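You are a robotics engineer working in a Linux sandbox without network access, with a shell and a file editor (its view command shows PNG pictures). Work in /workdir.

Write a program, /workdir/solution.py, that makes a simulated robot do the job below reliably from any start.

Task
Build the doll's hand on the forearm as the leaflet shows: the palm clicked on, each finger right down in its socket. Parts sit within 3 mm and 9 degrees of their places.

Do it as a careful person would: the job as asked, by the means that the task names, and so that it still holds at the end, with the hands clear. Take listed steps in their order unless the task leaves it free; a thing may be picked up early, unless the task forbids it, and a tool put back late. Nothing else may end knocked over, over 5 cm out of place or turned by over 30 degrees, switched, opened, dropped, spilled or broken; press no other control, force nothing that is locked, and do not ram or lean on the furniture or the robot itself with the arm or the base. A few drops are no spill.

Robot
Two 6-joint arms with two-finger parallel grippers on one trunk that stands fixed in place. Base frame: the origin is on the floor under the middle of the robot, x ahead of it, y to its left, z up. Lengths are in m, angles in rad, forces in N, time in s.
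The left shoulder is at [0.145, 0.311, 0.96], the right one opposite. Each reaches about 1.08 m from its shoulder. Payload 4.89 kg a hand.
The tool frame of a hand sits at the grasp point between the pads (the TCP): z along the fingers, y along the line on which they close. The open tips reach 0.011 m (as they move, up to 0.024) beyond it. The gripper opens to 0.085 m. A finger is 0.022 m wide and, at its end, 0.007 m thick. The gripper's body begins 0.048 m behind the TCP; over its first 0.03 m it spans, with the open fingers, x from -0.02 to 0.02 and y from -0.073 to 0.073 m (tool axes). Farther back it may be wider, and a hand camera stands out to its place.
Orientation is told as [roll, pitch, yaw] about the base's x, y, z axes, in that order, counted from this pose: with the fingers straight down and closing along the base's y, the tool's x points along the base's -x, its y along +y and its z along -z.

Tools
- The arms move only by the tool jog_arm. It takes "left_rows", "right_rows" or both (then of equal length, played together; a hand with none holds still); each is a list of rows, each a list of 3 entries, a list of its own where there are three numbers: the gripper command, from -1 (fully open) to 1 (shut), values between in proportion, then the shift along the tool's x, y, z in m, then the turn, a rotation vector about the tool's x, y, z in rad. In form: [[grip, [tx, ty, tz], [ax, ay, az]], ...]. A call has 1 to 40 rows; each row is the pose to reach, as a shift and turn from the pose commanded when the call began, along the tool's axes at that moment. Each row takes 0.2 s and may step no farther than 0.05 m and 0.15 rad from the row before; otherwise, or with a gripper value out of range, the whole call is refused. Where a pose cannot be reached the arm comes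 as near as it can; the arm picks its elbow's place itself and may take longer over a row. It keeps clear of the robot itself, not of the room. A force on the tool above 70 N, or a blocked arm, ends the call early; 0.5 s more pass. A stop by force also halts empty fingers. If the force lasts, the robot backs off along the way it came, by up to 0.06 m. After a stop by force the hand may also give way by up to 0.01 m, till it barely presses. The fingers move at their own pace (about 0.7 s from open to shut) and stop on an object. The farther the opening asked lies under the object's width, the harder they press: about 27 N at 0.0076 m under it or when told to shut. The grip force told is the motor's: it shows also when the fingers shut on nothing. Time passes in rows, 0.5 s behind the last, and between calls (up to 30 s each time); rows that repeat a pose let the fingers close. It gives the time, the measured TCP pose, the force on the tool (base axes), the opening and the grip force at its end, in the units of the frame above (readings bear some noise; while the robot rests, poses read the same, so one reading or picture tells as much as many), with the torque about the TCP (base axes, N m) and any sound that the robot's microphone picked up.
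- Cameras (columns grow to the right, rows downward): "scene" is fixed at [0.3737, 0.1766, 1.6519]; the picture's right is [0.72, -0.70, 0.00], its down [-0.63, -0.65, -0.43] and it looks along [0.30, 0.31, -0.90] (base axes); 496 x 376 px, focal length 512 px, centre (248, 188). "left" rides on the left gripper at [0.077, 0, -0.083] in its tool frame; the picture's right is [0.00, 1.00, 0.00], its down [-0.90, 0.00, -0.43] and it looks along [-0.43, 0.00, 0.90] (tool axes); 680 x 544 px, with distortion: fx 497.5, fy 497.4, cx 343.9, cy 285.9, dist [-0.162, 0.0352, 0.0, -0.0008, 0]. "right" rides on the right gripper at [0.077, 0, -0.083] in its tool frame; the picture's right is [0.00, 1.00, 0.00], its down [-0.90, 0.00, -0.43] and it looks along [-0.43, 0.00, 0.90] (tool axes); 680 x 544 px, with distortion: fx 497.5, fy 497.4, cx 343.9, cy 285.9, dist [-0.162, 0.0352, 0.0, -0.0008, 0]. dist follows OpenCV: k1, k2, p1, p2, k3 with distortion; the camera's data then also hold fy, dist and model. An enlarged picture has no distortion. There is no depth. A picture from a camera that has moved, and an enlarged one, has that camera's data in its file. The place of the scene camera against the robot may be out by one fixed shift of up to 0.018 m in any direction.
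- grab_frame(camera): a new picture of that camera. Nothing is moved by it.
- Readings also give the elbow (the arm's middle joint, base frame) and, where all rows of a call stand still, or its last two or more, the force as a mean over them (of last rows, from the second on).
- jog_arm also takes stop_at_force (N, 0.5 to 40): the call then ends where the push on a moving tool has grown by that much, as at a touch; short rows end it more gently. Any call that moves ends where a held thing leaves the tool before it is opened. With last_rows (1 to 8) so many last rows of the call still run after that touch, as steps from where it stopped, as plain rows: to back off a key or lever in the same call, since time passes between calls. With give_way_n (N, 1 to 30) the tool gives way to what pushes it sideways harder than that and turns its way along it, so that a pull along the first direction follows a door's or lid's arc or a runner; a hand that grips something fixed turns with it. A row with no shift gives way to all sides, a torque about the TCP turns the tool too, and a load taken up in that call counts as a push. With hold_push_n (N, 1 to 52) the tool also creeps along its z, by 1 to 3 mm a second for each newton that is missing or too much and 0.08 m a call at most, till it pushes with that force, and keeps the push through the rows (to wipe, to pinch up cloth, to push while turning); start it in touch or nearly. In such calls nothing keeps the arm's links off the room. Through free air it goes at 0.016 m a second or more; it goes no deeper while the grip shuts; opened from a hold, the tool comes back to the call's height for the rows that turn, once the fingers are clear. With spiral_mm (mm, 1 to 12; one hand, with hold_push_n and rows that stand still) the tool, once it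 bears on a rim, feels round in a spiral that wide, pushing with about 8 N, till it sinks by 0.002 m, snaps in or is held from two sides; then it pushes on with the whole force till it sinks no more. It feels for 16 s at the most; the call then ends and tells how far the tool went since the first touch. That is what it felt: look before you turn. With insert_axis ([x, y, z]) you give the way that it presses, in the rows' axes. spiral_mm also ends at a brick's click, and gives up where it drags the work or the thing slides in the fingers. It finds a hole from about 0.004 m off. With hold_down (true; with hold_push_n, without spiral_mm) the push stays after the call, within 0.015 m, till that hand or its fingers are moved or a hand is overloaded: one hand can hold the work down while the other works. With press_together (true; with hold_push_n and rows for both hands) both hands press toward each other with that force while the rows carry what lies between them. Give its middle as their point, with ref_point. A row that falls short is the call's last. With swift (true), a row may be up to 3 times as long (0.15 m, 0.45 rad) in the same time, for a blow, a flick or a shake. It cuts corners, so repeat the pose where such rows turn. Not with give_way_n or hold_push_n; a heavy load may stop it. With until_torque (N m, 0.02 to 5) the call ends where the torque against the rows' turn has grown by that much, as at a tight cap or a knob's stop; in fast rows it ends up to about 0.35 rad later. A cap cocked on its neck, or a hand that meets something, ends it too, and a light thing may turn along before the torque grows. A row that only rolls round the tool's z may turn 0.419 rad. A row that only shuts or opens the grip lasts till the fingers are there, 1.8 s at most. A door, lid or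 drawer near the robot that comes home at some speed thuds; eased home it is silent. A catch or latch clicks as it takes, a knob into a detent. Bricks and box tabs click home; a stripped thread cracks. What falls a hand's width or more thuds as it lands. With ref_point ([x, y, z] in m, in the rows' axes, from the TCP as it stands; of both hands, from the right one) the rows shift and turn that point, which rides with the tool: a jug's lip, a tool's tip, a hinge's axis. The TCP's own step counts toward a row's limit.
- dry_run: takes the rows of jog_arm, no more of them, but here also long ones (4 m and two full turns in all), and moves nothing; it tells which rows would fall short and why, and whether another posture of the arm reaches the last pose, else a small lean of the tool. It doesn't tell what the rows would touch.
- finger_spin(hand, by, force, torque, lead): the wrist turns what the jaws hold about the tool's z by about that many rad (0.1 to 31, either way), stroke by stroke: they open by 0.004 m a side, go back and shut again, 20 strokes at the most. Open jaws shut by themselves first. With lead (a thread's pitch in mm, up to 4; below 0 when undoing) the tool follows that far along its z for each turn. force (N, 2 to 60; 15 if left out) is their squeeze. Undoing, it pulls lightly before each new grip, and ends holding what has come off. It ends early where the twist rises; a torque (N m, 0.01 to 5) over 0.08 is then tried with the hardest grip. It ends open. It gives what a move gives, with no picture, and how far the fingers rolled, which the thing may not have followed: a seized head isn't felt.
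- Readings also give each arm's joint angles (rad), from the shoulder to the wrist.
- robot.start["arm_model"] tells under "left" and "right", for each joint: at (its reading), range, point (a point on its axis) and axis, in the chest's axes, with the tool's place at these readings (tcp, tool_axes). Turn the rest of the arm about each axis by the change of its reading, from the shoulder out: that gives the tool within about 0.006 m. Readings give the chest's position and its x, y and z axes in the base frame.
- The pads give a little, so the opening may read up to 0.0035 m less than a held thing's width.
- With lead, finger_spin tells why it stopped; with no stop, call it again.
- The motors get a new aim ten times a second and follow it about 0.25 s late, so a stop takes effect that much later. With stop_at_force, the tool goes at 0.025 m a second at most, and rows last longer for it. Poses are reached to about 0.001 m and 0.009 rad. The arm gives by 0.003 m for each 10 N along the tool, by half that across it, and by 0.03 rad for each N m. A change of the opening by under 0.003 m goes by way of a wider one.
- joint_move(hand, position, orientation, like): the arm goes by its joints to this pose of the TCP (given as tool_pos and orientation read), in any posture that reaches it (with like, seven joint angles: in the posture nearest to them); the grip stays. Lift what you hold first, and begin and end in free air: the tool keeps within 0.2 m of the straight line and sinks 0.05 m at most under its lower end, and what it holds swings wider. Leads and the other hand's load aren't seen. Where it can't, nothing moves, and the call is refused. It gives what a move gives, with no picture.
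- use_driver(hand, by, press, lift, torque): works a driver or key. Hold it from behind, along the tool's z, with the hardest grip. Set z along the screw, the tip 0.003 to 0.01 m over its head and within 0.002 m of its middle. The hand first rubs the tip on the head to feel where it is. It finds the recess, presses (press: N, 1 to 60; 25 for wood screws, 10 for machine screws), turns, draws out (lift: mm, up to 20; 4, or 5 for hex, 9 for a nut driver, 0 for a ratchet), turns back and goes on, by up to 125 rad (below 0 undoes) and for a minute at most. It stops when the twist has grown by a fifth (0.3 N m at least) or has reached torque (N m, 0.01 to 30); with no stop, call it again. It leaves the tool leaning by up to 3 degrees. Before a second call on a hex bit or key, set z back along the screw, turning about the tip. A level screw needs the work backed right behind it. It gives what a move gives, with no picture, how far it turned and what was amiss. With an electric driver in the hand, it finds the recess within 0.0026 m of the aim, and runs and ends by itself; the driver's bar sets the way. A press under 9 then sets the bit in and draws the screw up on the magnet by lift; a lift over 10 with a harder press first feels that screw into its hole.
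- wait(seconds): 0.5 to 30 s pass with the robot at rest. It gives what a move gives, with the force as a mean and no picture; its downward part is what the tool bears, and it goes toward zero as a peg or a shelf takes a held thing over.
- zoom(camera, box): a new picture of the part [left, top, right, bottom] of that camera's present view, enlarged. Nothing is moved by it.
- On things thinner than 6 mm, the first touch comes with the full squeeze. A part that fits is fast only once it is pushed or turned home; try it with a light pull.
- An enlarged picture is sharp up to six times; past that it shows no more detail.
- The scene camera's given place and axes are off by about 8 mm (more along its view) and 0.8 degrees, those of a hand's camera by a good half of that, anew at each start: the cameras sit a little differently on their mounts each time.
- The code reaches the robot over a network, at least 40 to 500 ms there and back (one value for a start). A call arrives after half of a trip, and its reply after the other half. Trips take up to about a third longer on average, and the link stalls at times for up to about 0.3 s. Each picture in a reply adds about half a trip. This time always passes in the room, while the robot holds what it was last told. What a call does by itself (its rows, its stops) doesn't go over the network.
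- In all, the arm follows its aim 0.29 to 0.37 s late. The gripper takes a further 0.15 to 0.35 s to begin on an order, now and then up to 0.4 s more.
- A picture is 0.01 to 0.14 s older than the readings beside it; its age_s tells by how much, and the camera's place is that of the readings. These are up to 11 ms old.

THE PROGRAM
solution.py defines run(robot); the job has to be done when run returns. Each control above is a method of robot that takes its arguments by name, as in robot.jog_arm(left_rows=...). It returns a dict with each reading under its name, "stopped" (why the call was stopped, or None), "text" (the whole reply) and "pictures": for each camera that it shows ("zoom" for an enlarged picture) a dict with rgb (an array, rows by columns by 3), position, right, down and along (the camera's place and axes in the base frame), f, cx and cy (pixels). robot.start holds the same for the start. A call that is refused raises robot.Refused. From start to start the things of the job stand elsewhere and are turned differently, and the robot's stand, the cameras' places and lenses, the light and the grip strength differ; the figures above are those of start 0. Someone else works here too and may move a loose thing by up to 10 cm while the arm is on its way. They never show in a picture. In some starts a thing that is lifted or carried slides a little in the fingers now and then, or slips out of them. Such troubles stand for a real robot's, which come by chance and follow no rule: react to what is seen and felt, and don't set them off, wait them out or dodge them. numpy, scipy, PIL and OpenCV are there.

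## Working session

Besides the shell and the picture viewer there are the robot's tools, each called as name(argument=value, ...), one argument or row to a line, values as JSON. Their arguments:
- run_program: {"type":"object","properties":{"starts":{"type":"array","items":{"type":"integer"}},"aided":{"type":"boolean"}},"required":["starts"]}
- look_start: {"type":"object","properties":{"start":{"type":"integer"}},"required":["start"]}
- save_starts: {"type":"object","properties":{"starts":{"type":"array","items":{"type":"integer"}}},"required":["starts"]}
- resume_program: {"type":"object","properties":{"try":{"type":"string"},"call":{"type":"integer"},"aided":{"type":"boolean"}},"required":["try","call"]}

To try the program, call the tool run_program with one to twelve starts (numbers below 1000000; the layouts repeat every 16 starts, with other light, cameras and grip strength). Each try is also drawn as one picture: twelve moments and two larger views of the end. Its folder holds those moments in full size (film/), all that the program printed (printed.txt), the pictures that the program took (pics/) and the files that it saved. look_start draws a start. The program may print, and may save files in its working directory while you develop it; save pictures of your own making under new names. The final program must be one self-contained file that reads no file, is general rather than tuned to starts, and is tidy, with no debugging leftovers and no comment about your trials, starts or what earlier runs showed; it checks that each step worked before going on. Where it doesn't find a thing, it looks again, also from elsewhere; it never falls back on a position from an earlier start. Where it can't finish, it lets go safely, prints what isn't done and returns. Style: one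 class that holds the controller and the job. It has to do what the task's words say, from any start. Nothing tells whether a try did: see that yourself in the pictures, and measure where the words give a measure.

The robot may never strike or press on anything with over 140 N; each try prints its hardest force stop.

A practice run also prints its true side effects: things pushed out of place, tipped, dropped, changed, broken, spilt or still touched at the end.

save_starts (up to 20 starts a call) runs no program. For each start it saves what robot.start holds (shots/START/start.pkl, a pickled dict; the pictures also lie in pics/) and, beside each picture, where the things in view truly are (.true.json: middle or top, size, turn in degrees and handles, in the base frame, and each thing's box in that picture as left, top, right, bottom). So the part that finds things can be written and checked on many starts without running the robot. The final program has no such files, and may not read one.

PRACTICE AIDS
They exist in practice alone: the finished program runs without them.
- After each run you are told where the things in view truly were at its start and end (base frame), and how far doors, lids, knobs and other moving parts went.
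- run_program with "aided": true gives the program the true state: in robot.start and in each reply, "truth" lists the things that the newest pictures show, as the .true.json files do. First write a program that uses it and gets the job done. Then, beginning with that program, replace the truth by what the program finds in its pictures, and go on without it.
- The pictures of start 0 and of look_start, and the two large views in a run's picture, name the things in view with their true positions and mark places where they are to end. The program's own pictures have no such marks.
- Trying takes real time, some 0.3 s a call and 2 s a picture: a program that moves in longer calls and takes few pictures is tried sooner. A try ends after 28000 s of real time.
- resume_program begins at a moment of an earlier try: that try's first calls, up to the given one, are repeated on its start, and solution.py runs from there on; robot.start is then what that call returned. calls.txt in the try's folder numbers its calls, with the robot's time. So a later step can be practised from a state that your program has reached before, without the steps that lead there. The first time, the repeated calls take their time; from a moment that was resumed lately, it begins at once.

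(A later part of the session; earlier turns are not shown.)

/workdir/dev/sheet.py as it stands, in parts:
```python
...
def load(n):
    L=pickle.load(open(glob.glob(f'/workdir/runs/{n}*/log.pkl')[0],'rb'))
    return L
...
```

```bash
cd /workdir; cat dev/vis.py; echo ------; cat dev/h.py; echo ------; cat dev/h1.py
```

```text
from types import SimpleNamespace
import cv2
import numpy as np
from numpy.linalg import inv, norm
from scipy.optimize import least_squares
from scipy.spatial.transform import Rotation

MM = 0.001
DEG = np.pi / 180


def shift(x, y, z):
    pose = np.eye(4)
    pose[:3, 3] = x, y, z
    return pose


def turn(x, y, z):
    pose = np.eye(4)
    pose[:3, :3] = cv2.Rodrigues(np.array([x, y, z], float))[0]
    return pose


def rotvec(pose):
    return Rotation.from_matrix(pose[:3, :3]).as_rotvec()


def apply(pose, points):
    return np.asarray(points) @ pose[:3, :3].T + pose[:3, 3]


def ramp(value, low, high):
    return np.clip((value - low) / (high - low), 0, 1)


def lathe(*profile):
    """Points of a round body about z, from (radius, height) pairs in mm."""
    around = np.linspace(0, 2 * np.pi, 32, endpoint=False)
    return MM * np.array([(r * np.cos(a), r * np.sin(a), z) for r, z in profile for a in around])


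def block(x, y, bottom, top):
    """Corners of a box about z, from its half sizes and heights in mm."""
    return MM * np.array([(a, b, z) for a in (-x, x) for b in (-y, y) for z in (bottom, top)])


def piece(colour, points, pose=np.eye(4), kind='solid'):
    """A convex piece of a thing. Its kind is solid, face (flat, seen from +z only) or hole."""
    return SimpleNamespace(colour=colour, points=apply(pose, points), kind=kind, axis=pose[:3, 2])


HUES = {'teal': (200, 45, 0.25, 0.55), 'green': (127, 25, 0.35, 0.7), 'purple': (-58, 19, 0.3, 0.65),
        'pink': (-23, 16, 0.3, 0.6), 'red': (12, 20, 0.45, 0.85), 'yellow': (79, 14, 0.6, 1.0),
        'gold': (73, 18, 0.5, 0.85)}


class Eyes:
    mount = np.eye(4)
    tint = (0.07, 0.02)

    def develop(self, shot, on_hand=True):
        frame = shift(*shot['position'])
        frame[:3, :3] = Rotation.from_matrix(np.array([shot['right'], shot['down'], shot['along']]).T).as_matrix()
        logs = np.log(cv2.GaussianBlur(shot['rgb'].astype(np.float32), (0, 0), 0.7) + 4)
        return SimpleNamespace(frame=frame, f=shot['f'], centre=np.array([shot['cx'], shot['cy']]) - 0.5, on_hand=on_hand, maps={},
                               u=logs[..., 0] - logs[..., 1], v=logs[..., 1] - logs[..., 2], light=logs.mean(2), tint=self.tint)

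    @staticmethod
    def wood_tint(picture):
        warm = (picture.u > 0.05) & (picture.v > 0.08) & (picture.light > np.percentile(picture.light, 60))
        counts = np.histogram2d(picture.u[warm], picture.v[warm], 100, [[0, 1], [0, 1]])[0]
        peak = np.unravel_index(cv2.GaussianBlur(counts, (0, 0), 2).argmax(), counts.shape)
        return (peak[0] + 0.5) / 100 - 0.14, (peak[1] + 0.5) / 100 - 0.22

    def colour_map(self, picture, colour):
        if colour not in picture.maps:
            u, v = picture.u - picture.tint[0], picture.v - picture.tint[1]
            if colour in HUES:
                hue, spread, faint, full = HUES[colour]
                off = np.abs((np.arctan2(v, u) / DEG - hue + 180) % 360 - 180)
                found = ramp(off, 1.25 * spread, 0.75 * spread) * ramp(np.hypot(u, v), faint, full)
            elif colour == 'board':
                found = ramp(u + v, 0.38, 0.56) * ramp(v, 0.75, 0.6)
            else:
                found = ramp(u + v, 0.34, 0.1) * ramp(np.hypot(u, v), 0.5, 0.35)
            picture.maps[colour] = found.astype(np.float32)
        return picture.maps[colour]

    def camera(self, picture):
        return picture.frame @ self.mount if picture.on_hand else picture.frame

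    def outline(self, picture, shape, view):
        """Visible points along the outlines of a shape: for each piece the points, pixels and outward directions."""
        hulls = []
        for part in shape:
            seen = apply(view, part.points)
            middle = seen.mean(0)
            if seen[:, 2].min() < 0.02 or part.kind == 'face' and view[:3, :3] @ part.axis @ middle > -0.25 * norm(middle):
                continue
            pixels = picture.centre + picture.f * seen[:, :2] / seen[:, 2:]
            order = cv2.convexHull(pixels.astype(np.float32), returnPoints=False).ravel()
            order = np.r_[order, order[0]]
            sides = np.diff(pixels[order], axis=0)
            lengths = norm(sides, axis=1) + 1e-9
            hulls.append(SimpleNamespace(part=part, depth=middle[2], points=part.points[order], pixels=pixels[order], lengths=lengths,
                                         normals=np.c_[sides[:, 1], -sides[:, 0]] / lengths[:, None]))
        for hull in hulls:
            run = np.r_[0, np.cumsum(hull.lengths)]
            count = int(np.clip(run[-1] * hull.depth / picture.f / (0.8 * MM), 16, 64))
            at = (np.arange(count) + 0.5) * run[-1] / count
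            side = np.searchsorted(run, at) - 1
            share = ((at - run[side]) / hull.lengths[side])[:, None]
            points = hull.points[side] * (1 - share) + hull.points[side + 1] * share
            seen = apply(view, points)
            pixels = picture.centre + picture.f * seen[:, :2] / seen[:, 2:]
            keep = ((pixels > 4) & (pixels < np.array(picture.u.shape[::-1]) - 5)).all(1)
            for other in hulls:
                if other is hull or 'face' in (hull.part.kind, other.part.kind) or (hull.part.kind == 'hole') != (other.part.kind == 'hole'):
                    continue
                inside = (pixels @ other.normals.T - (other.pixels[:-1] * other.normals).sum(1)).max(1) < 1
                if hull.part.kind == 'hole':
                    keep &= inside
                elif other.depth < hull.depth or other.part.colour == hull.part.colour:
                    keep &= ~inside
            if keep.any():
                yield hull.part.colour, points[keep], pixels[keep], hull.normals[side[keep]] * (-1 if hull.part.kind == 'hole' else 1)

    def edges(self, picture, shape, pose, reach):
        """Matches the outline with edges within reach. Rows: model point, normal of the edge's plane of sight, strength."""
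        view = inv(self.camera(picture)) @ pose
        blur = max(1.5, 0.25 * reach * picture.f / max(view[2, 3], 0.05))
        taps = np.arange(-21, 22) / 3
        gap = taps[:, None] - taps[9:-9]
        inner = np.maximum(-gap, 0) * np.exp(-gap ** 2 / 2)
        outer = np.maximum(gap, 0) * np.exp(-gap ** 2 / 2)
        inner, outer = inner / inner.sum(0), outer / outer.sum(0)
        rows = [np.zeros((0, 7))]
        for colour, points, pixels, normals in self.outline(picture, shape, view):
            lines = (pixels[:, None] + normals[:, None] * (taps * blur)[:, None]).astype(np.float32)
            hue, light = (cv2.remap(m, lines, None, cv2.INTER_LINEAR, borderMode=cv2.BORDER_REPLICATE)
                          for m in (self.colour_map(picture, colour), picture.light))
            step = hue @ (inner - outer)
            strength = np.maximum(step, 0)
            if colour not in HUES:
                strength = strength + 0.4 * (hue @ inner) * (step > -0.2) * ramp(np.abs(light @ (inner - outer)), 0, 0.4)
            best = (strength * (1 - 0.02 * taps[9:-9] ** 2)).argmax(1)
            found = pixels + normals * (taps[9:-9][best] * blur)[:, None]
            planes = np.c_[normals, -(normals * (found - picture.centre)).sum(1) / picture.f]
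            strength = ramp(strength[np.arange(len(best)), best], 0.12, 0.5) * (best > 0) * (best < 24)
            rows.append(np.c_[points, planes / norm(planes, axis=1)[:, None], strength])
        return np.vstack(rows)

    def fit(self, pictures, shape, guess, slack, axes=None, reaches=(4, 2.5, 1.5, 0.8, 0.8)):
        """Moves a shape onto its edges in the pictures. Gives its pose and the share of its outline that was found.

        slack says how far the guess may be out, in mm and degrees, along and about the given axes.
        """
        axes = shift(*apply(guess, shape[0].points.mean(0))) if axes is None else axes
        stiffness = 1 / (np.array(slack) * [MM, MM, MM, DEG, DEG, DEG]) ** 2
        move, pose = np.zeros(6), guess
        for reach in reaches:
            rows = [(self.edges(p, shape, pose, reach * MM), inv(axes) @ self.camera(p), p.f) for p in pictures]
            points = apply(inv(axes) @ guess, np.vstack([r[:, :3] for r, _, _ in rows]))
            planes = np.vstack([r[:, 3:6] @ eye[:3, :3].T for r, eye, _ in rows])
            eyes = np.vstack([np.tile(eye[:3, 3], (len(r), 1)) for r, eye, _ in rows])
            noise = np.concatenate([np.full(len(r), max(0.25 * reach * MM, 0.7 * norm(eye[:3, 3]) / f)) for r, eye, f in rows])
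            strength = np.concatenate([r[:, 6] for r, _, _ in rows])
            if len(strength) < 10:
                return guess, 0.0
            for _ in range(3):
                turned = apply(turn(*move[3:]), points)
                errors = (planes * (turned + move[:3] - eyes)).sum(1)
                slopes = np.c_[planes, np.cross(turned, planes)]
                weights = 0.3 * strength / (noise ** 2 + errors ** 2)
                move = move - np.linalg.solve(slopes.T * weights @ slopes + np.diag(stiffness), slopes.T @ (weights * errors) + stiffness * move)
            pose = axes @ shift(*move[:3]) @ turn(*move[3:]) @ inv(axes) @ guess
        return pose, float((strength * np.exp(-0.5 * (errors / (1.5 * noise)) ** 2)).sum() / max(len(strength), 30))

    def on_plane(self, picture, pixel, height):
        eye = self.camera(picture)
        ray = eye[:3, :3] @ np.r_[(pixel - picture.centre) / picture.f, 1]
        return eye[:3, 3] + ray * (height - eye[2, 3]) / min(ray[2], -0.1)

    def spots(self, picture, colour_map, radii, height, count):
        """Places at the given height where a patch of the colour stands out, best first."""
        rows, columns = colour_map.shape
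        corners = np.array([self.on_plane(picture, np.array(c), height)[:2] for c in ((0, 0), (columns, 0), (0, rows), (columns, rows))])
        eye = self.camera(picture)
        low, high = (np.clip(c, eye[:2, 3] - 0.9, eye[:2, 3] + 0.9) for c in (corners.min(0), corners.max(0)))
        cell = max(radii[1] * MM / 8, (eye[2, 3] - height) / picture.f)
        lens = np.array([[picture.f, 0, picture.centre[0]], [0, picture.f, picture.centre[1]], [0, 0, 1]])
        warp = lens @ (inv(eye) @ shift(*low, height))[:3, [0, 1, 3]] * [cell, cell, 1]
        flat = cv2.warpPerspective(colour_map, warp, tuple(((high - low) / cell).astype(int) + 1), flags=cv2.INTER_LINEAR | cv2.WARP_INVERSE_MAP)
        size = int(1.3 * radii[2] * MM / cell) + 1
        radius = np.hypot(*np.mgrid[-size:size + 1, -size:size + 1]) * cell / MM
        patch = (radius >= radii[0]) & (radius <= radii[1])
        around = (radius < 0.75 * radii[0]) | (radius >= radii[2]) & (radius <= 1.3 * radii[2])
        score = cv2.filter2D(flat, -1, patch / patch.sum() - around / around.sum(), borderType=cv2.BORDER_CONSTANT)
        found = []
        while len(found) < count and score.max() > 0.12:
            row, column = np.unravel_index(score.argmax(), score.shape)
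            found.append((np.r_[low + cell * np.array([column, row]), height], float(score.max())))
            cv2.circle(score, (int(column), int(row)), size, 0, -1)
        return found
------
import sys; sys.path.insert(0,'/workdir/dev')
from vis import *
from sheet import load,rgb,sheet,pickle
np.set_printoptions(suppress=True,precision=2,linewidth=170)
RUNS=['011','012_start16','012_start22','012_start23','012_start27','012_start31','012_start37']
def pic(E,e):
    d=dict(e['pic']); d['rgb']=rgb(e); p=E.develop(d); p.rgb=d['rgb']; return p
def truth(e,n):
    t=next(t for k,t in e['T'].items() if n in k)
    return shift(*t['centre'])@turn(0,0,t['yaw']*DEG)@shift(-0.0037 if n=='palm' else 0,0,-t['size'][2]/2)
def draw(E,p,items,crop=None,gain=1.3):
    im=np.clip(p.rgb*gain,0,255).astype(np.uint8).copy(); A=[]
    for shape,pose in items:
        for c,P,px,n in E.outline(p,shape,inv(E.camera(p))@pose):
            A.append(px)
            for q in px: cv2.circle(im,(int(q[0]*16),int(q[1]*16)),20,(0,255,0) if c not in('green','teal') else (255,0,255),-1,cv2.LINE_AA,4)
    if crop and A:
        A=np.vstack(A); c=(A.min(0)+A.max(0))/2; r=max((A.max(0)-A.min(0)).max()/2*crop,30)
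        im=cv2.getRectSubPix(im,(int(2.5*r),int(2*r)),tuple(map(float,c)))
    return im
def stand_shape(b=(45,35,25),sl=(17,16,74.5),w=(11,90,9.3,92),t=(4.8,1.9,107)):
    return [piece('teal',lathe((sl[0],b[2]),(sl[1],sl[2]))),piece('plain',block(b[0],b[1],0,b[2])),piece('plain2',lathe((w[0],sl[2]),(w[0],w[1]),(w[2],w[3]))),piece('gold',block(t[0],t[1],w[3],t[2]))]
def calibrate(E,pics,shape,S):
    def poses(x): return E.mount@shift(*x[:3])@turn(*x[3:6]),shift(*x[6:9])@S@turn(0,0,x[9])
    def solve(rows):
        def res(x):
            M,T=poses(x)
            return np.concatenate([np.sqrt(r[:,6])*(r[:,3:6]*apply(inv(p.frame@M)@T,r[:,:3])).sum(1) for p,r in zip(pics,rows)])/MM
        return least_squares(res,np.zeros(10),loss='soft_l1',f_scale=0.15,x_scale=MM)
    return poses,solve
------
from h import *
import time
out=[];tags=[];CAL={}
for n in RUNS:
    L=load(n); E=Eyes(); E.tint=E.wood_tint(pic(E,L[3])); C=[e for e in L if e['tag']=='cal']; P=[pic(E,e) for e in C]
    S=truth(C[-1],'stand'); sh=stand_shape(); rows=[]; t=time.time(); Q=[]
    for p in P:
        sp=E.spots(p,E.colour_map(p,'teal'),(0,18,28),0.73+0.05,1)
        G=shift(*(sp[0][0]-[0,0,0.05]-S[:3,3]))@S if sp else S
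        T,q=E.fit([p],sh,G,(10,10,10,2,2,3),reaches=(10,7,4,2.5,1.5,0.8,0.8)); rows.append(E.edges(p,sh,T,0.8*MM)); Q.append(q)
    for it in range(2):
        poses,solve=calibrate(E,P,sh,S); r=solve(rows); E.mount,S=poses(r.x); rows=[E.edges(p,sh,S,0.8*MM) for p in P]
    print(n,np.array(E.tint),np.array(Q),'mount',E.mount[:3,3]*1e3,rotvec(E.mount)*1e3,'S err',(S-truth(C[-1],'stand'))[:3,3]*1e3,'%.1f'%(rotvec(inv(truth(C[-1],'stand'))@S)[2]/DEG),'res %.3f'%np.median(abs(r.fun)),'%.1fs'%(time.time()-t))
    CAL[n]=(E.tint,E.mount,S)
    if n in('012_start16','012_start27'):
        for p in P: out.append(draw(E,p,[(sh,S)])); tags.append(n)
pickle.dump(CAL,open('/workdir/v/cal.pkl','wb'))
sheet(out,tags,cols=4,w=480,flip=True)
```

```bash
cd /workdir; cat dev/survey.py; echo -----; cat dev/sheet.py
```

```text
import numpy as np, pickle, cv2, sys
from scipy.spatial.transform import Rotation as Rot
MM=1e-3
def rot(v): return Rot.from_rotvec(v).as_matrix()
def pose(p=(0,0,0),R=np.eye(3)):
    T=np.eye(4); T[:3,:3]=R; T[:3,3]=p; return T
def shift(x,y,z): return pose((x,y,z))
def turn(x,y,z): return pose(R=rot([x,y,z]))
inv=np.linalg.inv
DOWN=pose(R=np.diag([-1.,1,-1]))
ca,sa=0.9025,0.4307
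CAM=pose([0.077,0,-0.083],np.array([[0,1,0],[-ca,0,-sa],[-sa,0,ca]]).T)
def yaw_of(T):
    R=T[:3,:3]@DOWN[:3,:3]
    return np.arctan2(R[1,0]-R[0,1],R[0,0]+R[1,1])
FING=dict(pink=(42,-18.35,42.2,-21.5),red=(40,27.45,25.3,42),green=(50,-6.2,45.6,-10.5),yellow=(55,6.14,48,0),purple=(48,18.5,45.2,11.8))
class Survey:
    def __init__(s,robot):
        s.robot=robot; s.T={}; s.log=[]; s.grip=-1; s.take(robot.start); s.aim=s.tool.copy()
    def take(s,r):
        for t in r.get('truth') or []: s.T[t['name']]=dict(t,at=r.get('t'))
        if 'left_tool_pos' in r:
            s.r=r; s.tool=pose(r['left_tool_pos'],Rot.from_euler('xyz',r['left_orientation']).as_matrix())@DOWN
        return r
    def th(s,n):
        return next(t for k,t in s.T.items() if n in k)
    def jog(s,path,**kw):
        rows=[]
        for T in path:
            D=inv(s.aim)@T; rows.append([s.grip,D[:3,3].tolist(),Rot.from_matrix(D[:3,:3]).as_rotvec().tolist()])
        r=s.take(s.robot.jog_arm(left_rows=rows,**kw))
        E=inv(path[-1])@s.tool; w=Rot.from_matrix(E[:3,:3]).as_rotvec()
        print('  jog t=%.1f'%r['t'],len(rows),'err',np.round(E[:3,3]*1e3,1),np.round(w*1e3),'F',r['left_force'],'op',r['left_opening'],r['stopped'] or '',r.get('heard',''))
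        if r['stopped'] or np.linalg.norm(E[:3,3])>0.004: s.aim=s.tool.copy(); print('    TEXT',r['text'][:300].replace('\n',' | ')) if np.linalg.norm(E[:3,3])>0.02 else 0
        elif kw: s.aim=path[-1]
        else: s.aim=path[-1]@pose(0.3*E[:3,3],rot(0.3*w))
        return r
    def move(s,T,step=0.045,hold=2,**kw):
        A=s.aim; a,b=yaw_of(A),yaw_of(T)
        la,lb=[Rot.from_matrix((X@DOWN@turn(0,0,-y))[:3,:3]).as_rotvec() for X,y in((A,a),(T,b))]
        ang=abs(b-a)+np.linalg.norm(lb-la)
        n=int(1.3*max(np.linalg.norm(T[:3,3]-A[:3,3])/step,ang/0.125))+1
        u=np.arange(1,n+1)/n; u=0.55*u+0.45*(0.5-0.5*np.cos(np.pi*u))
        path=[pose(A[:3,3]+k*(T[:3,3]-A[:3,3]),rot(la+k*(lb-la)))@turn(0,0,a+k*(b-a))@DOWN for k in u]+[T]*hold
        while path:
            k=len(path) if len(path)<=24 else 20
            r=s.jog(path[:k],**kw); path=path[k:]
            if r['stopped']: break
        return r
    def opening(s,w,n=3):
        s.grip=float(np.clip(1-2*w/0.085,-1,1)); return s.jog([s.aim]*n)
    def view(s,P,yaw,lean,dist,roll=0):
        T=turn(0,0,yaw)@turn(roll,0,0)@turn(0,np.arcsin(sa)-lean,0)@DOWN
        return shift(*P)@T@inv(CAM@shift(0,0,dist))@CAM@inv(CAM) if 0 else shift(*(np.array(P)-(T@CAM@shift(0,0,dist))[:3,3]))@T
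    def rec(s,tag,pic,r):
        pic=dict(pic); pic['png']=cv2.imencode('.png',pic.pop('rgb'))[1]
        s.log.append(dict(tag=tag,pic=pic,tool=s.tool.copy(),T={k:dict(v) for k,v in s.T.items()},seen=[t['name'] for t in r.get('truth') or []],op=s.r['left_opening'],t=s.r['t']))
    def zoom(s,P,k,tag):
        q=inv(s.tool@CAM)@np.r_[P,1]; x,y=q[:2]/q[2]; r2=x*x+y*y; g=1-0.162*r2+0.035*r2*r2
        w,h=340/k,272/k; u=np.clip(344+497.5*x*g,w,680-w); v=np.clip(286+497.5*y*g,h,544-h)
        r=s.take(s.robot.zoom(camera='left',box=[int(u-w),int(v-h),int(u+w),int(v+h)]))
        s.rec(tag,r['pictures']['zoom'],r)
    def inhand(s,n,tag):
        t=s.th(n); print('   HELD',n,tag,np.round((inv(s.tool)@np.r_[t['centre'],1])[:3]*1e3,1),'tilt',t['tilt'],'yaw',t['yaw'],'z',t['foot_top_z'],'op',s.r['left_opening'])
    def part(s,n):
        t=s.th(n); T=pose(t['centre'],rot([0,0,np.radians(t['yaw'])]))
        return T@shift(-0.0037 if n=='palm' else 0,0,-t['size'][2]/2)
    def above(s,T,z=0.95):
        A=s.aim.copy()
        if A[2,3]<z-0.01: A[2,3]=z; s.move(A,hold=0)
        B=T.copy(); B[2,3]=max(z,B[2,3]); s.move(B,hold=0)
    def job(s,n,yaw,height,width,seat,free,reach,force,yaw2=None):
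        print('=====',n)
        s.opening(width,1)
        P=s.part(n)
        if n in('cuff','palm','ring','pink'): s.move(s.view(P[:3,3],0,0.2,0.32)); s.zoom(P[:3,3]+[0,0,height-0.02],2.5,n+' look')
        for i in range(4):
            P=s.part(n); y=yaw(P); G=shift(*P[:3,3])@turn(0,0,y)@shift(0,0,height)@DOWN
            if n in('cuff','ring'): G[2,3]=max(G[2,3],s.th(n)['foot_top_z'][0]+height,0.738+height if s.th(n)['tilt']>5 else 0)
            s.above(G); s.move(G@shift(0,0,-0.04)); s.zoom(P[:3,3]+[0,0,max(height-0.02,0.005)],3,n+' pre')
            d=np.linalg.norm(s.part(n)[:3,3]-P[:3,3])
            if d<0.002: break
            print('   MOVED',n,np.round((s.part(n)-P)[:3,3]*1e3))
        s.move(G,step=0.02,stop_at_force=8); s.opening(0,4)
        mid=lambda: (s.tool@[0,0,0.03,1])[:3]
        s.zoom(mid(),3,n+' held'); s.inhand(n,'held')
        s.jog([s.aim@shift(0,0,-0.003*i) for i in range(1,8)]); s.move(s.aim@shift(0,0,-0.04)); s.zoom(mid(),3,n+' lifted'); s.inhand(n,'lifted')
        S=s.part('stand'); H=inv(s.tool)@s.part(n)
        if n!='palm': H=shift(*H[:3,3])@DOWN@turn(0,0,0 if yaw2 is None else yaw2)
        V=s.view((S@[0,0,0.12,1])[:3],yaw_of(S@seat@inv(H)),0.3,0.25); s.above(V,0.985); s.move(V); s.zoom((S@[0,0,0.135,1])[:3],2.5,n+' stand'); s.inhand(n,'stand')
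        S2=s.part('stand')
        if np.linalg.norm(S2-S)>0.03 or np.linalg.norm((S2-S)[:3,3])>0.002: print('   MOVED stand',np.round((S2-S)[:3,3]*1e3))
        if s.r['left_opening']<0.004: print('   LOST',n); return
        G=S2@seat@inv(H); s.move(S2@seat@shift(0,0,0.07)@inv(H),hold=0); s.move(S2@seat@shift(0,0,reach)@inv(H)); s.zoom(mid()+s.tool[:3,2]*0.01,3,n+' hover'); s.inhand(n,'hover')
        if s.r['left_opening']<0.004: print('   LOST',n); return
        r=s.move(S2@seat@shift(0,0,-0.003)@inv(H),step=0.003,hold=0,stop_at_force=force)
        print('   DEPTH',n,np.round((inv(S2@seat)@s.tool@H)[:3,3]*1e3,1))
        
        s.opening(free); s.move(s.aim@shift(0,0,-0.07),step=0.02); s.zoom((S2@[0,0,0.135,1])[:3],2.5,n+' free')
        print('   NOW',n,np.round((inv(S2@seat)@s.part(n))[:3,3]*1e3,1))
    def run(s):
        for c,p in s.robot.start['pictures'].items(): s.rec('start '+c,p,s.robot.start)
        S=s.part('stand'); top=S[:3,3]+[0,0,0.1]
        s.move(s.view(S[:3,3],0,0.15,0.40)); s.zoom(S[:3,3],1,'over')
        for yaw,lean,dist,roll in[(0,0,0.22,0),(-1.2,0.1,0.17,0),(-1.2,0.75,0.2,0),(0,0.8,0.24,0),(1.2,0.75,0.17,0),(1.2,0,0.2,0)]:
            s.move(s.view(top,yaw,lean,dist),hold=3); s.zoom(top-[0,0,0.02],3,'cal')
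        s.opening(0); s.zoom((s.tool@[0,0,0.01,1])[:3],4,'pads')
        wrap=lambda a:(a+np.pi)%(2*np.pi)-np.pi
        sy=lambda: np.radians(s.th('stand')['yaw'])
        def away(n):
            best=None
            for y in np.radians(np.arange(-90,91,15)):
                e=np.array([-np.sin(y),np.cos(y)]); c=np.array(s.th(n)['centre'][:2])
                d=min(np.linalg.norm(c+k*e-s.th(o)['centre'][:2])-r for o,r in(('palm',.025),('ring',.007),('stand',.055)) if o!=n for k in(-.04,-.02,.02,.04))
                d=min(d,0.035)-0.003*abs(y)
                if best is None or d>best[0]: best=(d,y)
            return best[1]
        s.job('cuff',lambda P:away('cuff'),0.024,0.055,shift(0,0,0.074)@turn(0,0,-sy()),0.055,0.04,5)
        def palm_yaw(P):
            y=np.arctan2(P[1,0],P[0,0])
            return min((wrap(y+k) for k in(0,np.pi)),key=lambda a:max(abs(a),abs(wrap(a-y+sy()))))
        s.job('palm',palm_yaw,0.046,0.035,shift(0,0,0.092),0.035,0.02,14)
        for n,(L,x,z,a) in FING.items():
            seat=shift(x*MM,0,(92+z)*MM)@turn(0,np.radians(a),0)@shift(0,0,-0.013)
            s.job(n,lambda P:sy() if sy()>-2.6 else sy()+np.pi/2,L*MM+0.009,0.025,seat,0.02,0.018,6,np.pi)
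        s.job('ring',lambda P:away('ring'),0.025,0.03,shift(6.14*MM,0,0.14),0.024,0.048,4,np.pi)
        S=s.part('stand')
        for yaw,lean in[(0,0.8),(0.6,0.5)]:
            s.move(s.view(S[:3,3]+[0,0,0.14],yaw,lean,0.24)); s.zoom(S[:3,3]+[0,0,0.14],3,'end')
def run(robot):
    np.set_printoptions(suppress=True,precision=4,linewidth=170)
    out=sys.stdout; sys.stdout=open('dbg.txt','w'); s=Survey(robot)
    try: s.run()
    except Exception:
        import traceback; traceback.print_exc(file=sys.stdout)
    finally:
        pickle.dump(s.log,open('log.pkl','wb')); sys.stdout.close(); sys.stdout=out
-----
import sys,pickle,numpy as np,cv2,glob
def sheet(ims,tags,out='/workdir/v/a.png',cols=3,w=600,flip=False):
    h=int(w*0.8); T=[]
    for im,t in zip(ims,tags):
        if flip: im=im[::-1,::-1]
        s=min(w/im.shape[1],h/im.shape[0])
        a=cv2.resize(np.ascontiguousarray(im),None,fx=s,fy=s,interpolation=cv2.INTER_AREA if s<1 else cv2.INTER_CUBIC)
        b=np.zeros((h,w,3),np.uint8); b[:a.shape[0],:a.shape[1]]=a[:h,:w]
        cv2.putText(b,str(t),(5,16),0,0.5,(255,255,0),1); T.append(b)
    while len(T)%cols: T.append(np.zeros((h,w,3),np.uint8))
    cv2.imwrite(out,np.vstack([np.hstack(T[i:i+cols]) for i in range(0,len(T),cols)])[...,::-1])
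def load(n):
    L=pickle.load(open(glob.glob(f'/workdir/runs/{n}*/log.pkl')[0],'rb'))
    return L
def rgb(e):
    p=e['pic']
    return p['rgb'] if 'rgb' in p else cv2.imdecode(p['png'],1)
if __name__=='__main__':
    import re
    S=[(n,i,e) for n in sys.argv[1].split(',') for i,e in enumerate(load(n)) if re.search(sys.argv[2],e['tag'])]
    cols=int(sys.argv[3]) if len(sys.argv)>3 else 3; w=int(sys.argv[4]) if len(sys.argv)>4 else 600
    sheet([rgb(e) for _,_,e in S],[f"{n}:{i} {e['tag']}" for n,i,e in S],'/workdir/v/a.png',cols,w,True)
```

```bash
cd /workdir; ls shots shots/* | head -60; python3 dev/sheet.py 012_start16 "over|cal|pads|end" 4 480; python3 - <<'E'
import sys; sys.path.insert(0,'dev')
from sheet import *
L=load('012_start16')
print([e['tag'] for e in L])
print({k:v for k,v in L[4]['pic'].items() if k!='png'})
for k,v in L[4]['T'].items(): print(v)
print({k:v for k,v in L[2]['pic'].items() if k!='png'})
E
```

```text
shots:
0
1
10
11
12
13
14
15
2
3
4
5
6
7
8
9

shots/0:
pics
start.pkl

shots/1:
pics
start.pkl

shots/10:
pics
start.pkl

shots/11:
pics
start.pkl

shots/12:
pics
start.pkl

shots/13:
pics
start.pkl

shots/14:
pics
start.pkl

shots/15:
pics
start.pkl

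shots/2:
pics
start.pkl

shots/3:
pics
start.pkl

shots/4:
pics
['start scene', 'start right', 'start left', 'over', 'cal', 'cal', 'cal', 'cal', 'cal', 'cal', 'pads', 'cuff look', 'cuff pre', 'cuff held', 'cuff lifted', 'cuff stand', 'cuff hover', 'cuff free', 'palm look', 'palm pre', 'palm held', 'palm lifted', 'palm stand', 'palm hover', 'palm free', 'pink look', 'pink pre', 'pink held', 'pink lifted', 'pink stand', 'pink hover', 'pink free', 'red pre', 'red held', 'red lifted', 'red stand', 'red hover', 'red free', 'green pre', 'green held', 'green lifted', 'green stand', 'green hover', 'green free', 'yellow pre', 'yellow held', 'yellow lifted', 'yellow stand', 'yellow hover', 'yellow free', 'purple pre', 'purple held', 'purple lifted', 'purple stand', 'purple hover', 'purple free', 'ring look', 'ring pre', 'ring held', 'ring lifted', 'ring stand', 'ring hover', 'ring free', 'end', 'end']
{'position': array([0.6808, 0.3852, 1.0462]), 'right': array([-0.0021,  1.    ,  0.0028]), 'down': array([ 1.    ,  0.0021, -0.0025]), 'along': array([-0.0025,  0.0028, -1.    ]), 'f': 1469.1, 'cx': 345.4, 'cy': 269.3, 'age_s': 0.035}
{'name': 'forearm stand', 'centre': [0.681, 0.385, 0.783], 'size': [0.09, 0.07, 0.107], 'yaw': -113.0, 'tilt': 0, 'foot_top_z': [0.73, 0.837], 'at': None}
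{'name': 'lace cuff', 'centre': [0.563, 0.218, 0.74], 'size': [0.039, 0.039, 0.01], 'yaw': -9.0, 'tilt': 18, 'foot_top_z': [0.727, 0.753], 'at': None}
{'name': 'purple-tipped finger', 'centre': [0.638, 0.519, 0.761], 'size': [0.008, 0.008, 0.048], 'yaw': -98.0, 'tilt': 0, 'foot_top_z': [0.737, 0.785], 'at': None}
{'name': 'pink-tipped finger', 'centre': [0.632, 0.471, 0.758], 'size': [0.008, 0.008, 0.042], 'yaw': -98.0, 'tilt': 0, 'foot_top_z': [0.737, 0.779], 'at': None}
{'name': 'red-tipped thumb', 'centre': [0.68, 0.489, 0.757], 'size': [0.01, 0.01, 0.04], 'yaw': -98.0, 'tilt': 0, 'foot_top_z': [0.737, 0.777], 'at': None}
{'name': 'yellow-tipped finger', 'centre': [0.728, 0.506, 0.764], 'size': [0.008, 0.008, 0.055], 'yaw': -98.0, 'tilt': 0, 'foot_top_z': [0.737, 0.792], 'at': None}
{'name': 'green-tipped finger', 'centre': [0.721, 0.458, 0.762], 'size': [0.008, 0.008, 0.05], 'yaw': -98.0, 'tilt': 0, 'foot_top_z': [0.737, 0.787], 'at': None}
{'name': 'gold ring', 'centre': [0.79, 0.181, 0.734], 'size': [0.014, 0.014, 0.008], 'yaw': 141.0, 'tilt': 0, 'foot_top_z': [0.73, 0.738], 'at': None}
{'name': 'doll palm', 'centre': [0.6, 0.283, 0.762], 'size': [0.055, 0.018, 0.048], 'yaw': -69.0, 'tilt': 0, 'foot_top_z': [0.738, 0.786], 'at': None}
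{'name': 'small parts board', 'centre': [0.643, 0.252, 0.74], 'size': [0.084, 0.16, 0.02], 'yaw': -99.0, 'tilt': 0, 'foot_top_z': [0.73, 0.75], 'at': None}
{'name': 'finger rack', 'centre': [0.68, 0.489, 0.74], 'size': [0.08, 0.13, 0.02], 'yaw': -98.0, 'tilt': 0, 'foot_top_z': [0.73, 0.75], 'at': None}
{'name': 'hand leaflet', 'centre': [0.974, 0.375, 0.863], 'size': [0.42, 0.193, 0.265], 'yaw': -102.0, 'tilt': 0, 'foot_top_z': [0.73, 0.995], 'at': None}
{'name': 'closed laptop', 'centre': [0.762, 0.746, 0.738], 'size': [0.23, 0.32, 0.016], 'yaw': -9.0, 'tilt': 0, 'foot_top_z': [0.73, 0.745], 'at': None}
{'position': array([0.342 , 0.5881, 1.1483]), 'right': array([-1.7e-03,  1.0e+00,  1.0e-04]), 'down': array([0.9029, 0.0014, 0.43  ]), 'along': array([ 4.300e-01,  8.000e-04, -9.029e-01]), 'f': 497.5, 'cx': 343.9, 'cy': 285.9, 'fy': 497.4, 'dist': array([-0.162 ,  0.0352,  0.    , -0.0008,  0.    ]), 'model': 'radial', 'age_s': 0.017}
```

View /workdir/v/a.png

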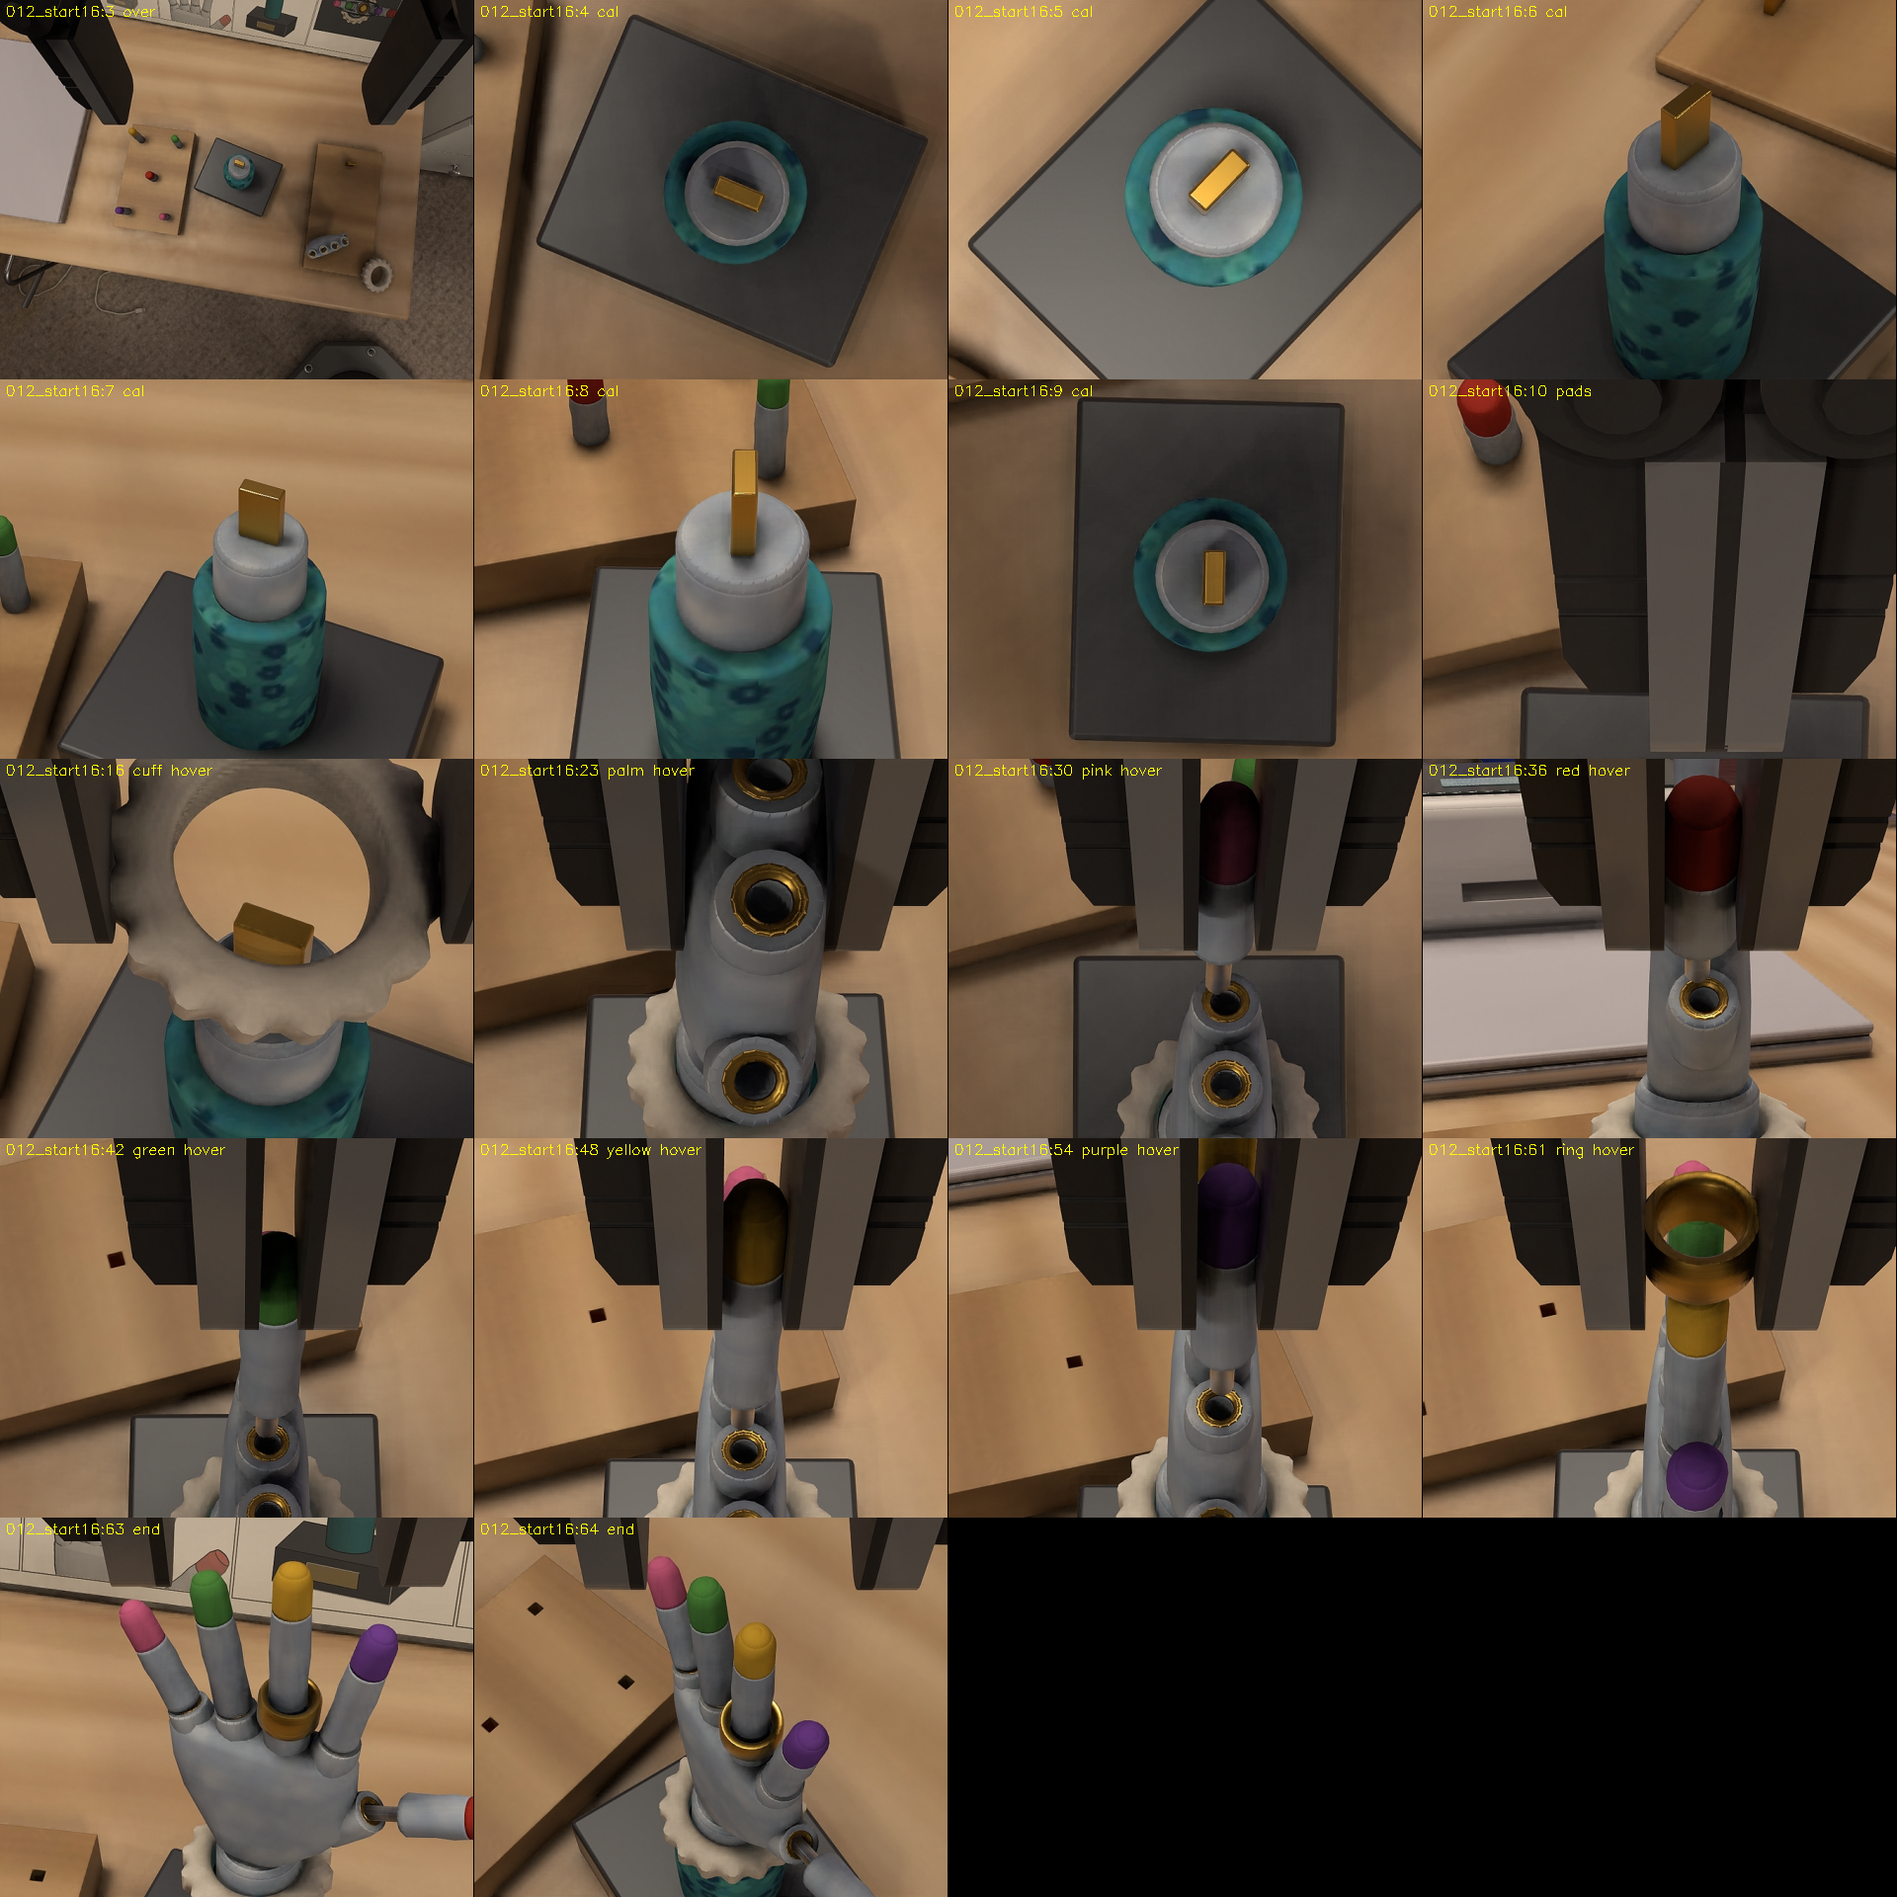

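```bash
cd /workdir; grep -n "=====\|DEPTH\|NOW\|LOST\|MOVED" runs/012_start16/dbg.txt; sed -n '/===== red/,/===== green/p' runs/012_start16/dbg.txt; python3 - <<'E'
import sys; sys.path.insert(0,'dev')
from sheet import *
for n in ['012_start16','012_start37','011']:
  L=load(n)
  print(n)
  for e in L:
    if any(k in e['tag'] for k in ('free','end','ring')):
        t=e['T']['red-tipped thumb']; print(e['tag'],t['centre'],t['tilt'], 'red-tipped thumb' in e['seen'])
E
```

```text
9:===== cuff
28:   DEPTH cuff [-1.  -0.2  7.8]
31:   NOW cuff [1.  0.  0.5]
32:===== palm
51:   DEPTH palm [0.3 0.9 0.5]
54:   NOW palm [ 0.8 -0.3  0.5]
55:===== pink
75:   DEPTH pink [-0.   0.4  3.1]
78:   NOW pink [-9.2  0.1  1.9]
79:===== red
99:   DEPTH red [ 0.6 -0.1 11. ]
102:   NOW red [18.1 -0.3 12.1]
103:===== green
124:   DEPTH green [-0.5  0.7  0.1]
127:   NOW green [-5.1  0.6  0.6]
128:===== yellow
148:   DEPTH yellow [-0.1  0.2  0.3]
151:   NOW yellow [0.2 0.5 1. ]
152:===== purple
172:   DEPTH purple [0.2 0.  0.9]
175:   NOW purple [4.7 0.1 1. ]
176:===== ring
195:   DEPTH ring [ 1.1 -0.2  0.3]
198:   NOW ring [ 0.6 -0.4  0.5]
===== red
  jog t=154.2 1 err [-0.6  0.  -0.7] [ 0.  0. -0.] F [0.2, 0.9, 0.1] op 0.0248  
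  jog t=159.0 20 err [-0.2  0.1 -0.1] [-0.  3.  1.] F [-0.7, 0.8, -1.2] op 0.0248  
  jog t=163.2 17 err [ 0.   1.1 -0.2] [ 2. -0. -1.] F [0.2, 0.9, 0.0] op 0.0248  
  jog t=165.2 6 err [ 0.7 -0.4 -1.1] [ 2. -0. -3.] F [0.3, -0.2, 0.5] op 0.0248  
  jog t=168.3 5 err [0.4 0.8 0.6] [ 2. -0. -3.] F [-0.8, -0.2, -0.3] op 0.0248  
  jog t=170.3 4 err [0.4 0.8 0.5] [2. 0. 5.] F [0.2, 0.0, -0.4] op 0.0098  
   HELD red held [-0.4 -0.7 28.5] tilt 3 yaw -97.0 z [0.737, 0.778] op 0.0098
  jog t=172.9 7 err [-0.4 -0.3  0.6] [1. 0. 3.] F [-0.1, -0.6, 0.3] op 0.0098  
  jog t=174.5 4 err [ 1.  -0.6 -0.4] [1. 0. 2.] F [0.4, 0.9, 0.5] op 0.0098  
   HELD red lifted [-0.1  0.1 28.1] tilt 2 yaw -97.0 z [0.799, 0.839] op 0.0098
  jog t=176.4 4 err [ 1.6 -0.8  1.1] [ 3. -2.  2.] F [0.4, -0.4, 1.0] op 0.0098  
  jog t=181.3 20 err [-0.1 -1.1 -0.4] [ 2. -5.  1.] F [-0.1, -1.1, 0.7] op 0.0098  
  jog t=185.1 15 err [ 1.3 -0.7  0.6] [3. 2. 0.] F [-0.4, -0.5, -0.2] op 0.0098  
  jog t=186.5 3 err [ 0.  -0.3 -0.4] [-3. -4.  0.] F [0.0, -0.1, -0.9] op 0.0098  
   HELD red stand [-0.6  0.1 27.7] tilt 7 yaw 83.0 z [0.947, 0.988] op 0.0098
  jog t=189.8 10 err [0.4 1.7 1.2] [-4. -3.  0.] F [0.0, -0.7, -0.4] op 0.0098  
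  jog t=191.4 4 err [0.5 1.4 0.5] [-4. -2. -0.] F [-1.0, 0.0, -0.9] op 0.0098  
   HELD red hover [-0.5 -0.4 28.1] tilt 44 yaw 89.0 z [0.846, 0.884] op 0.0098
  jog t=193.6 10 err [  0.6  -0.1 -14. ] [-5.  0. -0.] F [-1.3, -1.3, -1.2] op 0.0098 stopped in row 6 (left hand): the force on the tool changed by as much as was asked; the commanded pose now lies on the row's line, as far along as the tool got 
   DEPTH red [ 0.6 -0.1 11. ]
  jog t=195.4 3 err [-0.3  0.2 -0.4] [ 0. -0. -0.] F [0.1, -0.5, -0.2] op 0.0201  
  jog t=197.7 7 err [-0.6  0.  -0.2] [ 0. -0. -0.] F [0.4, 0.1, -0.2] op 0.0201  
   NOW red [18.1 -0.3 12.1]
===== green
012_start16
cuff free [0.68, 0.489, 0.757] 0 True
palm free [0.68, 0.489, 0.757] 0 True
pink free [0.681, 0.488, 0.757] 0 True
red free [0.665, 0.348, 0.854] 59 True
green free [0.665, 0.347, 0.853] 62 True
yellow free [0.665, 0.346, 0.853] 64 True
purple free [0.664, 0.346, 0.852] 67 True
ring look [0.664, 0.346, 0.852] 67 True
ring pre [0.664, 0.346, 0.852] 67 True
ring held [0.664, 0.346, 0.852] 67 True
ring lifted [0.664, 0.346, 0.852] 67 True
ring stand [0.664, 0.346, 0.852] 67 True
ring hover [0.664, 0.346, 0.852] 67 True
ring free [0.664, 0.346, 0.852] 68 True
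end [0.664, 0.346, 0.852] 68 True
end [0.664, 0.346, 0.852] 68 True
012_start37
cuff free [0.646, 0.527, 0.757] 0 True
palm free [0.646, 0.527, 0.757] 0 True
pink free [0.646, 0.527, 0.757] 0 True
red free [0.624, 0.383, 0.852] 47 True
green free [0.624, 0.383, 0.852] 47 True
yellow free [0.624, 0.383, 0.852] 47 True
purple free [0.624, 0.383, 0.852] 47 True
ring look [0.624, 0.383, 0.852] 47 True
ring pre [0.624, 0.383, 0.852] 47 True
ring held [0.624, 0.383, 0.852] 47 True
ring lifted [0.624, 0.383, 0.852] 47 True
ring stand [0.624, 0.383, 0.852] 47 True
ring hover [0.624, 0.383, 0.852] 47 True
ring free [0.624, 0.383, 0.852] 47 True
end [0.624, 0.383, 0.852] 47 True
end [0.624, 0.383, 0.852] 47 True
011
ring look [0.646, 0.527, 0.757] 0 True
ring pre [0.646, 0.527, 0.757] 0 True
ring held [0.646, 0.527, 0.757] 0 True
ring lifted [0.646, 0.527, 0.757] 0 True
ring stand [0.646, 0.527, 0.757] 0 True
ring hover [0.646, 0.527, 0.757] 0 True
ring in [0.646, 0.527, 0.757] 0 True
end [0.646, 0.527, 0.757] 0 True
end [0.646, 0.527, 0.757] 0 True
```

```bash
cd /workdir; python3 dev/sheet.py 012_start16,012_start37 "free|end" 5 380
```

```text
(no output)
```

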